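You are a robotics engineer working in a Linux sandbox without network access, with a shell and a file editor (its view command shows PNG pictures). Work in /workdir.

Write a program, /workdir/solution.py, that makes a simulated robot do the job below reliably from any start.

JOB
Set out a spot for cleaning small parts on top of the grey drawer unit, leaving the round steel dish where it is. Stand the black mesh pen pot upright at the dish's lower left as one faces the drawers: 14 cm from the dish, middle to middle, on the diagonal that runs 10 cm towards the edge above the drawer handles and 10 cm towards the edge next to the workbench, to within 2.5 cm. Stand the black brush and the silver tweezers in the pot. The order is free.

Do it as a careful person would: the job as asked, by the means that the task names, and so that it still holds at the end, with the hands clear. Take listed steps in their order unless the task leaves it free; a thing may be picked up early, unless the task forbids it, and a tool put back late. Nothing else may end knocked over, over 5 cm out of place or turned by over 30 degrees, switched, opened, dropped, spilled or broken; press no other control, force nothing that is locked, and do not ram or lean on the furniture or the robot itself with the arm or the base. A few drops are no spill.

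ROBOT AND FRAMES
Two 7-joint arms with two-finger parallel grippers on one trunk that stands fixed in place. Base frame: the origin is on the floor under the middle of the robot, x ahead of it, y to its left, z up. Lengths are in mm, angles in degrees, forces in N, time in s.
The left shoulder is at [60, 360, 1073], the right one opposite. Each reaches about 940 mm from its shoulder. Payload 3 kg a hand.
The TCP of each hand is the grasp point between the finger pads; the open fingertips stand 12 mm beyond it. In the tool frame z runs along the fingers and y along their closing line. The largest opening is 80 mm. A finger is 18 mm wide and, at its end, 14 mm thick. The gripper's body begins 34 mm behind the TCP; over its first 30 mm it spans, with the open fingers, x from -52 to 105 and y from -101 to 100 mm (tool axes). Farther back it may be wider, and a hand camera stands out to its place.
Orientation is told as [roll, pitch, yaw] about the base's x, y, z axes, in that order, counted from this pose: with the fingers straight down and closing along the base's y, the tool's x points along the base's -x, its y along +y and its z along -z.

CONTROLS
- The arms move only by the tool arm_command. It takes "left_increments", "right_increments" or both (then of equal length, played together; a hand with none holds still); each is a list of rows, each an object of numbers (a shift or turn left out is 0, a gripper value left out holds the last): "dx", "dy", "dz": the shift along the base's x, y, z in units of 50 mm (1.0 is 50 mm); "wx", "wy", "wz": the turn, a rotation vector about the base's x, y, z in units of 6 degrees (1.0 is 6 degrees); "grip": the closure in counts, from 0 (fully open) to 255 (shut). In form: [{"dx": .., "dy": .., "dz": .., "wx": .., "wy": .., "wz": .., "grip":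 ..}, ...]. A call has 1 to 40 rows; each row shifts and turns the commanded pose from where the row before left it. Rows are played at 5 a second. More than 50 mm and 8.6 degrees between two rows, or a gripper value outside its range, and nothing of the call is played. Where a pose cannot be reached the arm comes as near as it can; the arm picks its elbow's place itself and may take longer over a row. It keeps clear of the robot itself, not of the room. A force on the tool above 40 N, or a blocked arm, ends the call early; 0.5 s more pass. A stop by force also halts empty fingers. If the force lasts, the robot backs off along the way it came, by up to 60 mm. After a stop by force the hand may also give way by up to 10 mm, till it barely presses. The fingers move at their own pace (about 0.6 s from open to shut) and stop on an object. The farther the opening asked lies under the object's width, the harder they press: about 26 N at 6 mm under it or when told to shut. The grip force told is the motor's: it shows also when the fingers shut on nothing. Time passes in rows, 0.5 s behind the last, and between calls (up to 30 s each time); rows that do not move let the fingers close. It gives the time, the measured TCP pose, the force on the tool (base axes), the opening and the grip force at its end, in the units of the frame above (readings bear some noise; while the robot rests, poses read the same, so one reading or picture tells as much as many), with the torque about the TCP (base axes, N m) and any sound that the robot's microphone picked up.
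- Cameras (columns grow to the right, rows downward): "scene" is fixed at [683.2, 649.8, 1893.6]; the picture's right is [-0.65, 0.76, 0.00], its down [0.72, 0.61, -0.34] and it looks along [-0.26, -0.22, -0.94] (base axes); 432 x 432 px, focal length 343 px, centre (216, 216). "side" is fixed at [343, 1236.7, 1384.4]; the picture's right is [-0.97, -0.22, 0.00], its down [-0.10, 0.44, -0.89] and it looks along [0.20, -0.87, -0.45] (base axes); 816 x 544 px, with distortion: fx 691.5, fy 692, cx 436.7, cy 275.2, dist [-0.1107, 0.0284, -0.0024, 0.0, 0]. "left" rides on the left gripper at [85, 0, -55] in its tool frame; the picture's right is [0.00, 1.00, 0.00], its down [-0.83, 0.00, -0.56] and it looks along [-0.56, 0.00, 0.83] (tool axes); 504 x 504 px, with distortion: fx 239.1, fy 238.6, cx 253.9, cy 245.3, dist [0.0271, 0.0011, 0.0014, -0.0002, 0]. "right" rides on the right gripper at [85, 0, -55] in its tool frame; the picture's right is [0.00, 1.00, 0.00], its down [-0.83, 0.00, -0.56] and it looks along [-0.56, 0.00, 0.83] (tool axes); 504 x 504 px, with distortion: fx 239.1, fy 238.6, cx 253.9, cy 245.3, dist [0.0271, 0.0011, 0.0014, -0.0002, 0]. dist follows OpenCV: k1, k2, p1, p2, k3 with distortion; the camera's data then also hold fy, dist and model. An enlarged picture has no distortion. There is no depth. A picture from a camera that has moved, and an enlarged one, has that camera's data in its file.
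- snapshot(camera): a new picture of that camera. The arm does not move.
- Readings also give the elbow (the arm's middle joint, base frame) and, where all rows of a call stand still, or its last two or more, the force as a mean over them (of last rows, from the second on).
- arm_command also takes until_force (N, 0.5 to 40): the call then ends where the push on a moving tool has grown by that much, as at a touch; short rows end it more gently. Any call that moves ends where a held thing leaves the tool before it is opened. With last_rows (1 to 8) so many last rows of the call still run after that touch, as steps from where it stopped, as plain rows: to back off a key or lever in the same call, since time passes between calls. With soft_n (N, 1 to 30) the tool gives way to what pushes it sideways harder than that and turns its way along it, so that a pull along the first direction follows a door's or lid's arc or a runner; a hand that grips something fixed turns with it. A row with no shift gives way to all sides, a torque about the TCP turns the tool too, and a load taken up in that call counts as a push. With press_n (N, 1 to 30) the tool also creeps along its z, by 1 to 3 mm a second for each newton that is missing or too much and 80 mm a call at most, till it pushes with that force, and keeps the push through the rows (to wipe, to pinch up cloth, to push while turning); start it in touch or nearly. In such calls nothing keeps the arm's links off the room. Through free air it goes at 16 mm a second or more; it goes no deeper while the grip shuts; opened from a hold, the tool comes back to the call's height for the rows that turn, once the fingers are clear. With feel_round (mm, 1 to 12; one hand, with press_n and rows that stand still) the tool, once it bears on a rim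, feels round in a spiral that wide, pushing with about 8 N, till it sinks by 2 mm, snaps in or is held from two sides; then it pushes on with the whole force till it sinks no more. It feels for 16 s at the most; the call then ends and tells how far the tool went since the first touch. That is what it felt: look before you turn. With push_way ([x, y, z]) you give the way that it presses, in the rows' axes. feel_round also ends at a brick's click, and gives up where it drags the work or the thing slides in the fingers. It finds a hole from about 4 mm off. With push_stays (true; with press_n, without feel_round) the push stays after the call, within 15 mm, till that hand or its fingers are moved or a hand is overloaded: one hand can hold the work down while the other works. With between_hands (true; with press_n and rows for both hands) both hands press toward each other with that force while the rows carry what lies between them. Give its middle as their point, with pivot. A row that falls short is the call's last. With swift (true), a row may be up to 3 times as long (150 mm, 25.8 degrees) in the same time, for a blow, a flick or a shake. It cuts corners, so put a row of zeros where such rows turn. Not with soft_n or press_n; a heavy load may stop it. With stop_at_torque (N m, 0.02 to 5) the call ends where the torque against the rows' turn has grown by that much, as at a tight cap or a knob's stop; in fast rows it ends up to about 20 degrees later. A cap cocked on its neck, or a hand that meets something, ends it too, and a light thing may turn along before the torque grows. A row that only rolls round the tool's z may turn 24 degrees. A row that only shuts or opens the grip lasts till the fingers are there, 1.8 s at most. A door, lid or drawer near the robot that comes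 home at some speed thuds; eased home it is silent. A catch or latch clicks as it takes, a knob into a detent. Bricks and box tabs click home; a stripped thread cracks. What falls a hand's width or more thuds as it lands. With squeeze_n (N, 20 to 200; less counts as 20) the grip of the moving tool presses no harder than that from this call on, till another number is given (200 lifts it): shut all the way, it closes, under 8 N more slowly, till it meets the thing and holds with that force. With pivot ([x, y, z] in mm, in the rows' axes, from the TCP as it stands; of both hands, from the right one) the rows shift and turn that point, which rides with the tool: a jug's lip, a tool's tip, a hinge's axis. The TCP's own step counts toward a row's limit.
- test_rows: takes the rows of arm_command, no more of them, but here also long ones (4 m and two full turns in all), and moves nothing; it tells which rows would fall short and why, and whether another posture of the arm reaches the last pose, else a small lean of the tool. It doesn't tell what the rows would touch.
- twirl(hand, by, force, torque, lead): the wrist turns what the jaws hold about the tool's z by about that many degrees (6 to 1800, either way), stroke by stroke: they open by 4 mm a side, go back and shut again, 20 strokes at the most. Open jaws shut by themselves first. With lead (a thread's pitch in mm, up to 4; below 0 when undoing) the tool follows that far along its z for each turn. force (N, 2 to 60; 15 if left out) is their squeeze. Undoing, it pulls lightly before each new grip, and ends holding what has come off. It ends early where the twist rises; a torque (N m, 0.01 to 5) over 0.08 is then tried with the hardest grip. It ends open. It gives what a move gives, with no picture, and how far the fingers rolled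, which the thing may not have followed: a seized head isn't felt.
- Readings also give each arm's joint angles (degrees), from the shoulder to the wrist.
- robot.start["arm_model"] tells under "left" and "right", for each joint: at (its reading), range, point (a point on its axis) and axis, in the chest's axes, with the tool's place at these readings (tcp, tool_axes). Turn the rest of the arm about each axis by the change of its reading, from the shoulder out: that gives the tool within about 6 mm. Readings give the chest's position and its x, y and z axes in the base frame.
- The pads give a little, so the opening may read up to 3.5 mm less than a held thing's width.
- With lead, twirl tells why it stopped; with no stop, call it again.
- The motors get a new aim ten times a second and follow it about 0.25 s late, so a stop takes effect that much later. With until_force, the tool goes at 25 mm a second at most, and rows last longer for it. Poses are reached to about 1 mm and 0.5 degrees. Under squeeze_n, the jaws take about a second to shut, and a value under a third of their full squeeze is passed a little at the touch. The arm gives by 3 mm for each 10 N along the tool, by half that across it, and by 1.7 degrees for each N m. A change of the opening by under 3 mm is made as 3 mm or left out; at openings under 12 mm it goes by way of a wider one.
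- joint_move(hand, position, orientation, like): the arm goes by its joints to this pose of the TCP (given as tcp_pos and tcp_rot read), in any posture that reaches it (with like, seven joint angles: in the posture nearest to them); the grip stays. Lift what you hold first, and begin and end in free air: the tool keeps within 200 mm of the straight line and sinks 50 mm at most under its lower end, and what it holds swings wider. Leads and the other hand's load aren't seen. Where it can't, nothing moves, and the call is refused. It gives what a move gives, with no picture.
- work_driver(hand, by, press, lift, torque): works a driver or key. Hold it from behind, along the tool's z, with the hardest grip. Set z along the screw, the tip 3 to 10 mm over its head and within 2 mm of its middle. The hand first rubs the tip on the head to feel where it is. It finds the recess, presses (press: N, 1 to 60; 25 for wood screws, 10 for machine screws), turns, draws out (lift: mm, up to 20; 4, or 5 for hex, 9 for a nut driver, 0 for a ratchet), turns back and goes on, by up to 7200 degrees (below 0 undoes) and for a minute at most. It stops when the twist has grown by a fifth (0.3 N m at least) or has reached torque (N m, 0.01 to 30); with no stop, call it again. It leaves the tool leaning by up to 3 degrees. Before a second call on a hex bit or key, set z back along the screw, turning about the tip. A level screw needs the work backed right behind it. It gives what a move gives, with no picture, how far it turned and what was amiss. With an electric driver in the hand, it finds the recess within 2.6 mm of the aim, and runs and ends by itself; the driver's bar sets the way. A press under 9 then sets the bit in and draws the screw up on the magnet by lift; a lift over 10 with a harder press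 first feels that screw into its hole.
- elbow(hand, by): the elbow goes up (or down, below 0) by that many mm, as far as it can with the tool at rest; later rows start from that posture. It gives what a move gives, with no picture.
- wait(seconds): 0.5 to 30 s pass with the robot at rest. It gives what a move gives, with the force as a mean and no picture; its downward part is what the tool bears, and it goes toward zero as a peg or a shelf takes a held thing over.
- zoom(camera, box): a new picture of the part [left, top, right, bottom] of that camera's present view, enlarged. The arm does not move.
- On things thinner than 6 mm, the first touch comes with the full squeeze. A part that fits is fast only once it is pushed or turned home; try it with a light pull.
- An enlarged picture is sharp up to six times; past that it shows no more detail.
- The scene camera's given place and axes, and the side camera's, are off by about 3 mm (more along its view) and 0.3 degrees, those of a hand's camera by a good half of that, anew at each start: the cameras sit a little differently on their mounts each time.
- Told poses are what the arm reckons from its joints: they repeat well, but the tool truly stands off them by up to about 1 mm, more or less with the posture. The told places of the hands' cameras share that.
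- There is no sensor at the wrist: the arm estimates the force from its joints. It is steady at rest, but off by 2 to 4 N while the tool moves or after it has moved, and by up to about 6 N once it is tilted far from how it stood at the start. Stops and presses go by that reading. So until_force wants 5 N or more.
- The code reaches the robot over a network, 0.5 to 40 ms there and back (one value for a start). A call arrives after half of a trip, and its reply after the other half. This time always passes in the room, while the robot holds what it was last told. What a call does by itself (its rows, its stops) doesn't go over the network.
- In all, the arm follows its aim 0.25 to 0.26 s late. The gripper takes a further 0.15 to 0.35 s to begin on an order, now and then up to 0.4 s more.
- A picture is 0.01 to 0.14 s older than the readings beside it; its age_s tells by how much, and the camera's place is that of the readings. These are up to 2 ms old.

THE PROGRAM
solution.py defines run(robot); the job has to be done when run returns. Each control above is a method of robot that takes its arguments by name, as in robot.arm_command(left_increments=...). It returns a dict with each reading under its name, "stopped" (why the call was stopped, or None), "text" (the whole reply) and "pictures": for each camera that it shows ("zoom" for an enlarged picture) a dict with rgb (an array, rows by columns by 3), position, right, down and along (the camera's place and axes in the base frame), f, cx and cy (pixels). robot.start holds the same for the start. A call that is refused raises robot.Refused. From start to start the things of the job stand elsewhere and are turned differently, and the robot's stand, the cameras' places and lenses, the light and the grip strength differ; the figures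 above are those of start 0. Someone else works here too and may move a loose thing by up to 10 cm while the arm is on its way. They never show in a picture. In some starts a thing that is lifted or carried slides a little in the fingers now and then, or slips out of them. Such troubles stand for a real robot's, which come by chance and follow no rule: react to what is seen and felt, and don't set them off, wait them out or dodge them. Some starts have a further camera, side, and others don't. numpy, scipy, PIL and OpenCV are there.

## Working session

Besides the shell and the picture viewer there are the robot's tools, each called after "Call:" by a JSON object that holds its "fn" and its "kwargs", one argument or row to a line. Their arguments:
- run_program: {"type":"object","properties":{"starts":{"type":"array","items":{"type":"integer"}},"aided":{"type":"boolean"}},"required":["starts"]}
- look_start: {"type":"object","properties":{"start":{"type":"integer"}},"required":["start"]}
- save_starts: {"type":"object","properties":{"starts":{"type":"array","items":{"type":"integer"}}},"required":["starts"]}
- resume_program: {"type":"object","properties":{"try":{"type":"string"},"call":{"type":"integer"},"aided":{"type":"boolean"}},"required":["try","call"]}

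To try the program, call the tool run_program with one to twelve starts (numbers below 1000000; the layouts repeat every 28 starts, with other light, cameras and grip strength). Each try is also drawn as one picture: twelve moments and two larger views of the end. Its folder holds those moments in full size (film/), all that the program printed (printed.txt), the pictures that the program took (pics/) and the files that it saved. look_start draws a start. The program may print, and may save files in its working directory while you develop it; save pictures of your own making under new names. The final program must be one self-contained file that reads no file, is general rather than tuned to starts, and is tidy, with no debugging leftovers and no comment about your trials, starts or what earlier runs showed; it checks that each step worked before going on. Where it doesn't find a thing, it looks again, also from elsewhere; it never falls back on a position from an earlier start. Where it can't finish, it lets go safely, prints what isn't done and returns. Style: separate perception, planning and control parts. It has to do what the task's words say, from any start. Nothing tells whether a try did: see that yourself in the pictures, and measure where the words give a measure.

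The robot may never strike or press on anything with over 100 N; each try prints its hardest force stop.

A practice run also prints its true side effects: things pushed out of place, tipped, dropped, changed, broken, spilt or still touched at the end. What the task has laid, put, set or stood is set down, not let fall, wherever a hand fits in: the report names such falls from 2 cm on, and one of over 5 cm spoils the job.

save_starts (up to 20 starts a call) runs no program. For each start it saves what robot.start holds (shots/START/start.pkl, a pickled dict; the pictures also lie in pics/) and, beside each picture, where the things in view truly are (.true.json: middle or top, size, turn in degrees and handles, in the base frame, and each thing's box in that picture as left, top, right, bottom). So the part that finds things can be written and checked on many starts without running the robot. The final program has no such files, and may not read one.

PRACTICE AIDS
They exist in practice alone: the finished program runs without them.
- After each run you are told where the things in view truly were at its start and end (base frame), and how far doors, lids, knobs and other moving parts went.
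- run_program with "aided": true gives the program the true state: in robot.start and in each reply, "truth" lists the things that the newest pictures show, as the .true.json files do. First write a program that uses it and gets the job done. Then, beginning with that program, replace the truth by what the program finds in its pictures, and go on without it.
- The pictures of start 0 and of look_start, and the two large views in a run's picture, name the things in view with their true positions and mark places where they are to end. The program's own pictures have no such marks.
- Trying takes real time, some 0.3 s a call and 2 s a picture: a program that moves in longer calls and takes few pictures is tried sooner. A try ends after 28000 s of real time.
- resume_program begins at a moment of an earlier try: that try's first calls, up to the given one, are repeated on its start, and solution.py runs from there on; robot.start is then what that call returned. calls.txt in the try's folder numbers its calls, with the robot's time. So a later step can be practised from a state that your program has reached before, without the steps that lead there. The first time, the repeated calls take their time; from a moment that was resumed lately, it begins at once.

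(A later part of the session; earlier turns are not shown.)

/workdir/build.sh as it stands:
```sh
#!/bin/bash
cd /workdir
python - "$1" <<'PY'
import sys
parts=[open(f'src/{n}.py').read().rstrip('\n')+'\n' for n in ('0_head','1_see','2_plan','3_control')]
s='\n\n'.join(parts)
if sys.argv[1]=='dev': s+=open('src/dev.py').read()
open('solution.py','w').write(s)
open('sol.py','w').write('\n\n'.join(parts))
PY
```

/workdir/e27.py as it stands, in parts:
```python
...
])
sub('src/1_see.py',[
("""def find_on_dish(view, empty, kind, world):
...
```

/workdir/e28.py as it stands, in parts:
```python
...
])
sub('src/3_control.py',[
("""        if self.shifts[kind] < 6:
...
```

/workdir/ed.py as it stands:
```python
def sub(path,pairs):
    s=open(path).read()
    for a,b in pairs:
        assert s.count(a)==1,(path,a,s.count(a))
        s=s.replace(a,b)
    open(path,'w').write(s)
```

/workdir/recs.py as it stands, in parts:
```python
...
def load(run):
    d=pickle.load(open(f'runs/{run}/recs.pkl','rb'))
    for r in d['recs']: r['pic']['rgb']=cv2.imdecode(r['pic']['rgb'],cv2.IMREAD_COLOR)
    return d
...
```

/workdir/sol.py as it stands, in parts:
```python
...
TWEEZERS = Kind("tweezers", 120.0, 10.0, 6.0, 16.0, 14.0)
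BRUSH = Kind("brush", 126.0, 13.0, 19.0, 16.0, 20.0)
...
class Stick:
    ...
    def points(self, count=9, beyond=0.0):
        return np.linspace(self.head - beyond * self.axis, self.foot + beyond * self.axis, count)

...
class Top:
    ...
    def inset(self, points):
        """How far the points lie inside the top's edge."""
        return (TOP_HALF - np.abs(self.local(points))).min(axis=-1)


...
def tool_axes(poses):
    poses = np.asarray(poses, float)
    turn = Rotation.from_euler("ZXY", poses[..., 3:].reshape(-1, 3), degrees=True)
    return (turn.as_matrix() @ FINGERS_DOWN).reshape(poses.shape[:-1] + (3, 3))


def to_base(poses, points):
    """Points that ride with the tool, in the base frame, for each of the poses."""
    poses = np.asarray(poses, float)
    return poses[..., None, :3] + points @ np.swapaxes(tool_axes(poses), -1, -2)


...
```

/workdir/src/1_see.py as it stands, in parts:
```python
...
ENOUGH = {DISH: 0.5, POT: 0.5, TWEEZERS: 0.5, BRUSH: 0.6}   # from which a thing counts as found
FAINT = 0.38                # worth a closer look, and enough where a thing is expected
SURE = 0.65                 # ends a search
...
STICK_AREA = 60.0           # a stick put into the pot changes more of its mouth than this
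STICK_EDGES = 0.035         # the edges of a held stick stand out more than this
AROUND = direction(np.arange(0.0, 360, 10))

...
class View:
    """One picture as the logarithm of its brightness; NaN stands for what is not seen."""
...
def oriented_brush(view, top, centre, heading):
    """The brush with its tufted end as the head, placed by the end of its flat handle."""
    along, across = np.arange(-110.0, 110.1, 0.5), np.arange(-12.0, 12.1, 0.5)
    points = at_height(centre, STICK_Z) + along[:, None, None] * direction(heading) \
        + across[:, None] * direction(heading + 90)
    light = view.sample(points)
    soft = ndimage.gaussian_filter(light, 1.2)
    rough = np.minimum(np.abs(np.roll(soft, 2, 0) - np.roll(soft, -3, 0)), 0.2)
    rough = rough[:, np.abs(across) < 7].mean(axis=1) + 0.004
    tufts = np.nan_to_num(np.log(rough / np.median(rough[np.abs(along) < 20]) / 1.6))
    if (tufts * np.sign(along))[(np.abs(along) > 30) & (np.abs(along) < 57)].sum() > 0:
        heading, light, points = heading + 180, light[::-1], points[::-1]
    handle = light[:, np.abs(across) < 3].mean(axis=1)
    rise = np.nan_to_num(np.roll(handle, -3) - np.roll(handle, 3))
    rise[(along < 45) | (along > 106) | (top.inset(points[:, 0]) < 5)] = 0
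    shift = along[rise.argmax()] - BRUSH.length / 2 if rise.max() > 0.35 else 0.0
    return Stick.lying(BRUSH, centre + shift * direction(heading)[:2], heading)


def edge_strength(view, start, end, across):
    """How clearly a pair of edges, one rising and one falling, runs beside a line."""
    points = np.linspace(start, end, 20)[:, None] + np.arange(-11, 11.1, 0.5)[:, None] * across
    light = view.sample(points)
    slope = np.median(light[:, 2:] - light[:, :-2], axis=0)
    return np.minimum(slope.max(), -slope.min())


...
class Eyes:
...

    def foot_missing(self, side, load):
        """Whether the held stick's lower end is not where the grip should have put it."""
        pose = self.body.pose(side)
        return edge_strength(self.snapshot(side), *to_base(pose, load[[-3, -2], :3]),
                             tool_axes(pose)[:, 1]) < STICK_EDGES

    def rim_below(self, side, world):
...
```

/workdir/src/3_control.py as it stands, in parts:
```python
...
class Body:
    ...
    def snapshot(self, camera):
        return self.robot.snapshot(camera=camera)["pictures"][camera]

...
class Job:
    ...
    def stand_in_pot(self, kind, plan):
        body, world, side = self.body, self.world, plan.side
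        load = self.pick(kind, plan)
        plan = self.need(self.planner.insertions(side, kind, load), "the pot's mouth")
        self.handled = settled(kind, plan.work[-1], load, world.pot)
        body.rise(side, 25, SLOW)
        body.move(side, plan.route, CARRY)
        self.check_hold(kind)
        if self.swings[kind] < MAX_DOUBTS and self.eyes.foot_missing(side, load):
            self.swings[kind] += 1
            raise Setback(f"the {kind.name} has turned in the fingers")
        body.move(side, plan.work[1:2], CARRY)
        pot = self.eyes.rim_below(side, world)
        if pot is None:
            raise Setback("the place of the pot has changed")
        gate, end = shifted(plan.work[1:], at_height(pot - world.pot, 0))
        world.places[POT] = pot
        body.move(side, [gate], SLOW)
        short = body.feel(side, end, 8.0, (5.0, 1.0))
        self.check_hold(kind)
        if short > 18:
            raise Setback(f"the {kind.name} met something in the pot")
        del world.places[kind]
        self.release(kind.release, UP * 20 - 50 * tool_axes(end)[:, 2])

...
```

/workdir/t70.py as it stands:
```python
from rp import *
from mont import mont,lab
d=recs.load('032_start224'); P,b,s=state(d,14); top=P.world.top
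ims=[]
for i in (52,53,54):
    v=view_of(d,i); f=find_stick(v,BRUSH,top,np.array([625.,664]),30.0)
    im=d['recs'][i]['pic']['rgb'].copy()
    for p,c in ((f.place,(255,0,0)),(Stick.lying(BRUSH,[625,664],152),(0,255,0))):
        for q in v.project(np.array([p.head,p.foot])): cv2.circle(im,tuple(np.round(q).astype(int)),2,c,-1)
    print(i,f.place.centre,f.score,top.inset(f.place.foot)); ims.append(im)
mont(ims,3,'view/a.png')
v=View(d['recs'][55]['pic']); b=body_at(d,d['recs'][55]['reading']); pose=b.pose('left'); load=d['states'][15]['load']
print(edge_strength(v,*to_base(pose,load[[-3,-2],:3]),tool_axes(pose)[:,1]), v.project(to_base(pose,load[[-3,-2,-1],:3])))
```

View /workdir/view/a.png

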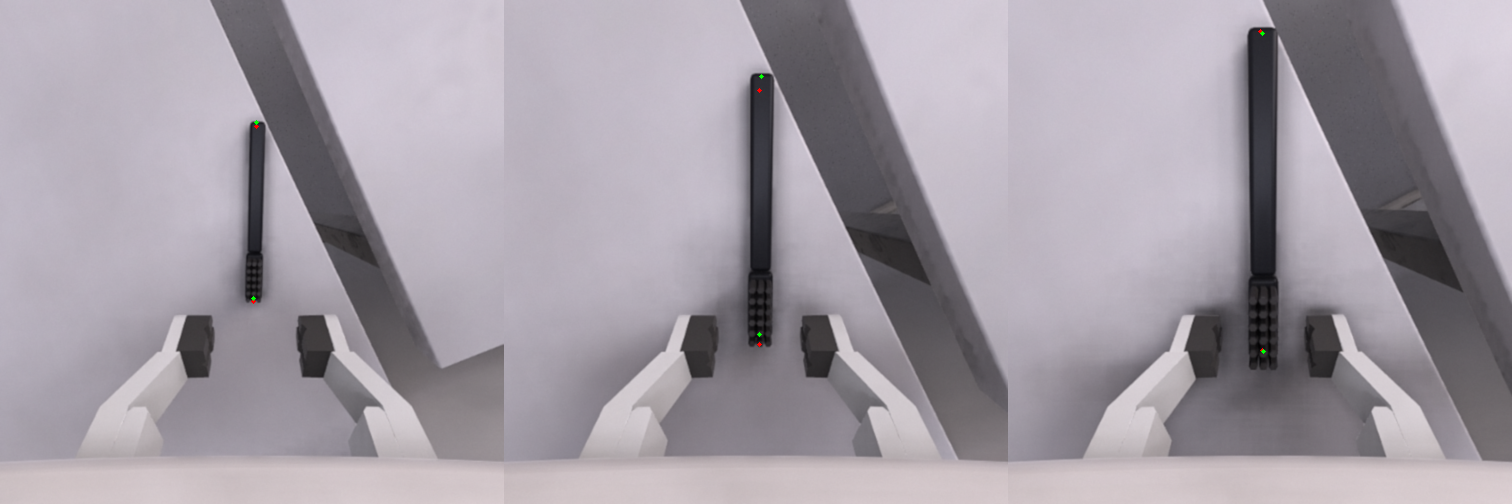

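```bash
cd /workdir && python - <<'E'
from ed import sub
sub('src/1_see.py',[("(top.inset(points[:, 0]) < 5)] = 0","(top.inset(points[:, 0]) < -6)] = 0"),
('''    def foot_missing(self, side, load):
        """Whether the held stick's lower end is not where the grip should have put it."""
        pose = self.body.pose(side)
        return edge_strength(self.snapshot(side), *to_base(pose, load[[-3, -2], :3]),
                             tool_axes(pose)[:, 1]) < STICK_EDGES
''','''    def sees_foot(self, side, kind, load):
        """Whether the held stick's lower end is seen where the grip should have put it."""
        view, pose = View(self.body.snapshot(side)), self.body.pose(side)
        start, end = to_base(pose, load[[-3, -2], :3])
        return edge_strength(view, start, end, tool_axes(pose)[:, 1]) > EDGES[kind]
'''),
('''STICK_EDGES = 0.035         # the edges of a held stick stand out more than this
''',''),
('''FAINT = 0.38 ''','''EDGES = {TWEEZERS: 0.035, BRUSH: 0.08}                      # the same for a held stick's edges
FAINT = 0.38 '''),
("return np.minimum(slope.max(), -slope.min())","return min(slope.max(), -slope.min())")])
sub('src/3_control.py',[("and self.eyes.foot_missing(side, load):","and not self.eyes.sees_foot(side, kind, load):")])
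E
./build.sh dev; python t70.py
```

```text
52 [624.88369922 663.97284067] 0.8320770922132484 4.711035178958753
53 [624.757619  663.8218542] 0.8248655001890678 4.805887896429169
54 [624.31493538 663.77753842] 0.8091695260160054 4.766860808035517
0.029305458 [[252.09301344 114.57579703]
 [251.9761271   84.05306909]
 [251.85087393  51.94399586]]
```

Call:
{"fn": "resume_program", "kwargs": {
  "try": "032_start224",
  "call": 1
}}

```text
start 224: the program ran to its end; ended at 2 s after 0 calls; force stops 0; side effects: none; picture: runs/033_start224/film.png
truly, at the start (base frame, mm): pen pot middle [346.0, 257.0, 849.0], turned 73.0 degrees; top of the drawer unit top [540.0, 440.0, 800.0], turned 180.0 degrees; antistatic brush middle [625.0, 664.0, 809.0], turned -28.0 degrees; tweezers middle [375.0, 520.0, 803.0], turned 117.0 degrees; steel parts dish middle [525.0, 277.0, 815.0], turned 180.0 degrees; top drawer middle [475.0, 440.0, 693.0], slid to 0.0 (shut 0.0, open 475.0)
truly, at the end (base frame, mm): pen pot middle [346.0, 257.0, 849.0], turned 73.0 degrees; top of the drawer unit top [540.0, 440.0, 800.0], turned 180.0 degrees; antistatic brush middle [625.0, 664.0, 809.0], turned -28.0 degrees; tweezers middle [375.0, 520.0, 803.0], turned 117.0 degrees; steel parts dish middle [525.0, 277.0, 815.0], turned 180.0 degrees; top drawer middle [475.0, 440.0, 693.0], slid to 0.0 (shut 0.0, open 475.0)
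truly, parts that move: top drawer slides from 0 (shut) to 475 (open) mm: 0 at the start, 0 to 0 on the way, 0 at the end
CRASH Traceback (most recent call last):
  File "solution.py", line 1923, in run
    try: _run(robot)
         ~~~~^^^^^^^
  File "solution.py", line 1859, in run
    Job(robot).run()
    ~~~^^^^^^^
  File "solution.py", line 1552, in __init__
    self.eyes = Eyes(self.body)
                ~~~~^^^^^^^^^^^
  File "solution.py", line 721, in __init__
    self.scene = View(body.robot.start["pictures"]["scene"])
                      ~~~~~~~~~~~~~~~~~~~~~~~~~~~~^^^^^^^^^
KeyError: 'scene'
```

```bash
cd /workdir && ./build.sh dev && sed -i 's/(top.inset(points\[:, 0\]) < -6)\] = 0/(top.inset(points[:, 0]) < 5)] = 0/' solution.py && grep -c "points\[:, 0\]) < 5" solution.py
```

```text
1
```

Call:
{"fn": "run_program", "kwargs": {
  "starts": [224]
}}

```text
start 224: the program ran to its end; ended at 161 s after 132 calls; force stops 0; side effects: none; picture: runs/034_start224/film.png
truly, at the start (base frame, mm): pen pot middle [346.0, 257.0, 849.0], turned 73.0 degrees; top of the drawer unit top [540.0, 440.0, 800.0], turned 180.0 degrees; antistatic brush middle [625.0, 664.0, 809.0], turned -28.0 degrees; tweezers middle [375.0, 520.0, 803.0], turned 117.0 degrees; steel parts dish middle [525.0, 277.0, 815.0], turned 180.0 degrees; top drawer middle [475.0, 440.0, 693.0], slid to 0.0 (shut 0.0, open 475.0)
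truly, at the end (base frame, mm): pen pot middle [426.0, 376.0, 849.0], turned 76.0 degrees; top of the drawer unit top [540.0, 440.0, 800.0], turned 180.0 degrees; antistatic brush middle [415.0, 364.0, 866.0], turned -73.0 degrees; tweezers middle [428.0, 374.0, 855.0], turned 92.0 degrees
truly, parts that move: top drawer slides from 0 (shut) to 475 (open) mm: 0 at the start, 0 to 0 on the way, 0 at the end; second drawer slides from 0 (shut) to 475 (open) mm: 0 at the start, 0 to 0 on the way, 0 at the end; third drawer slides from 0 (shut) to 475 (open) mm: 0 at the start, 0 to 0 on the way, 0 at the end
```

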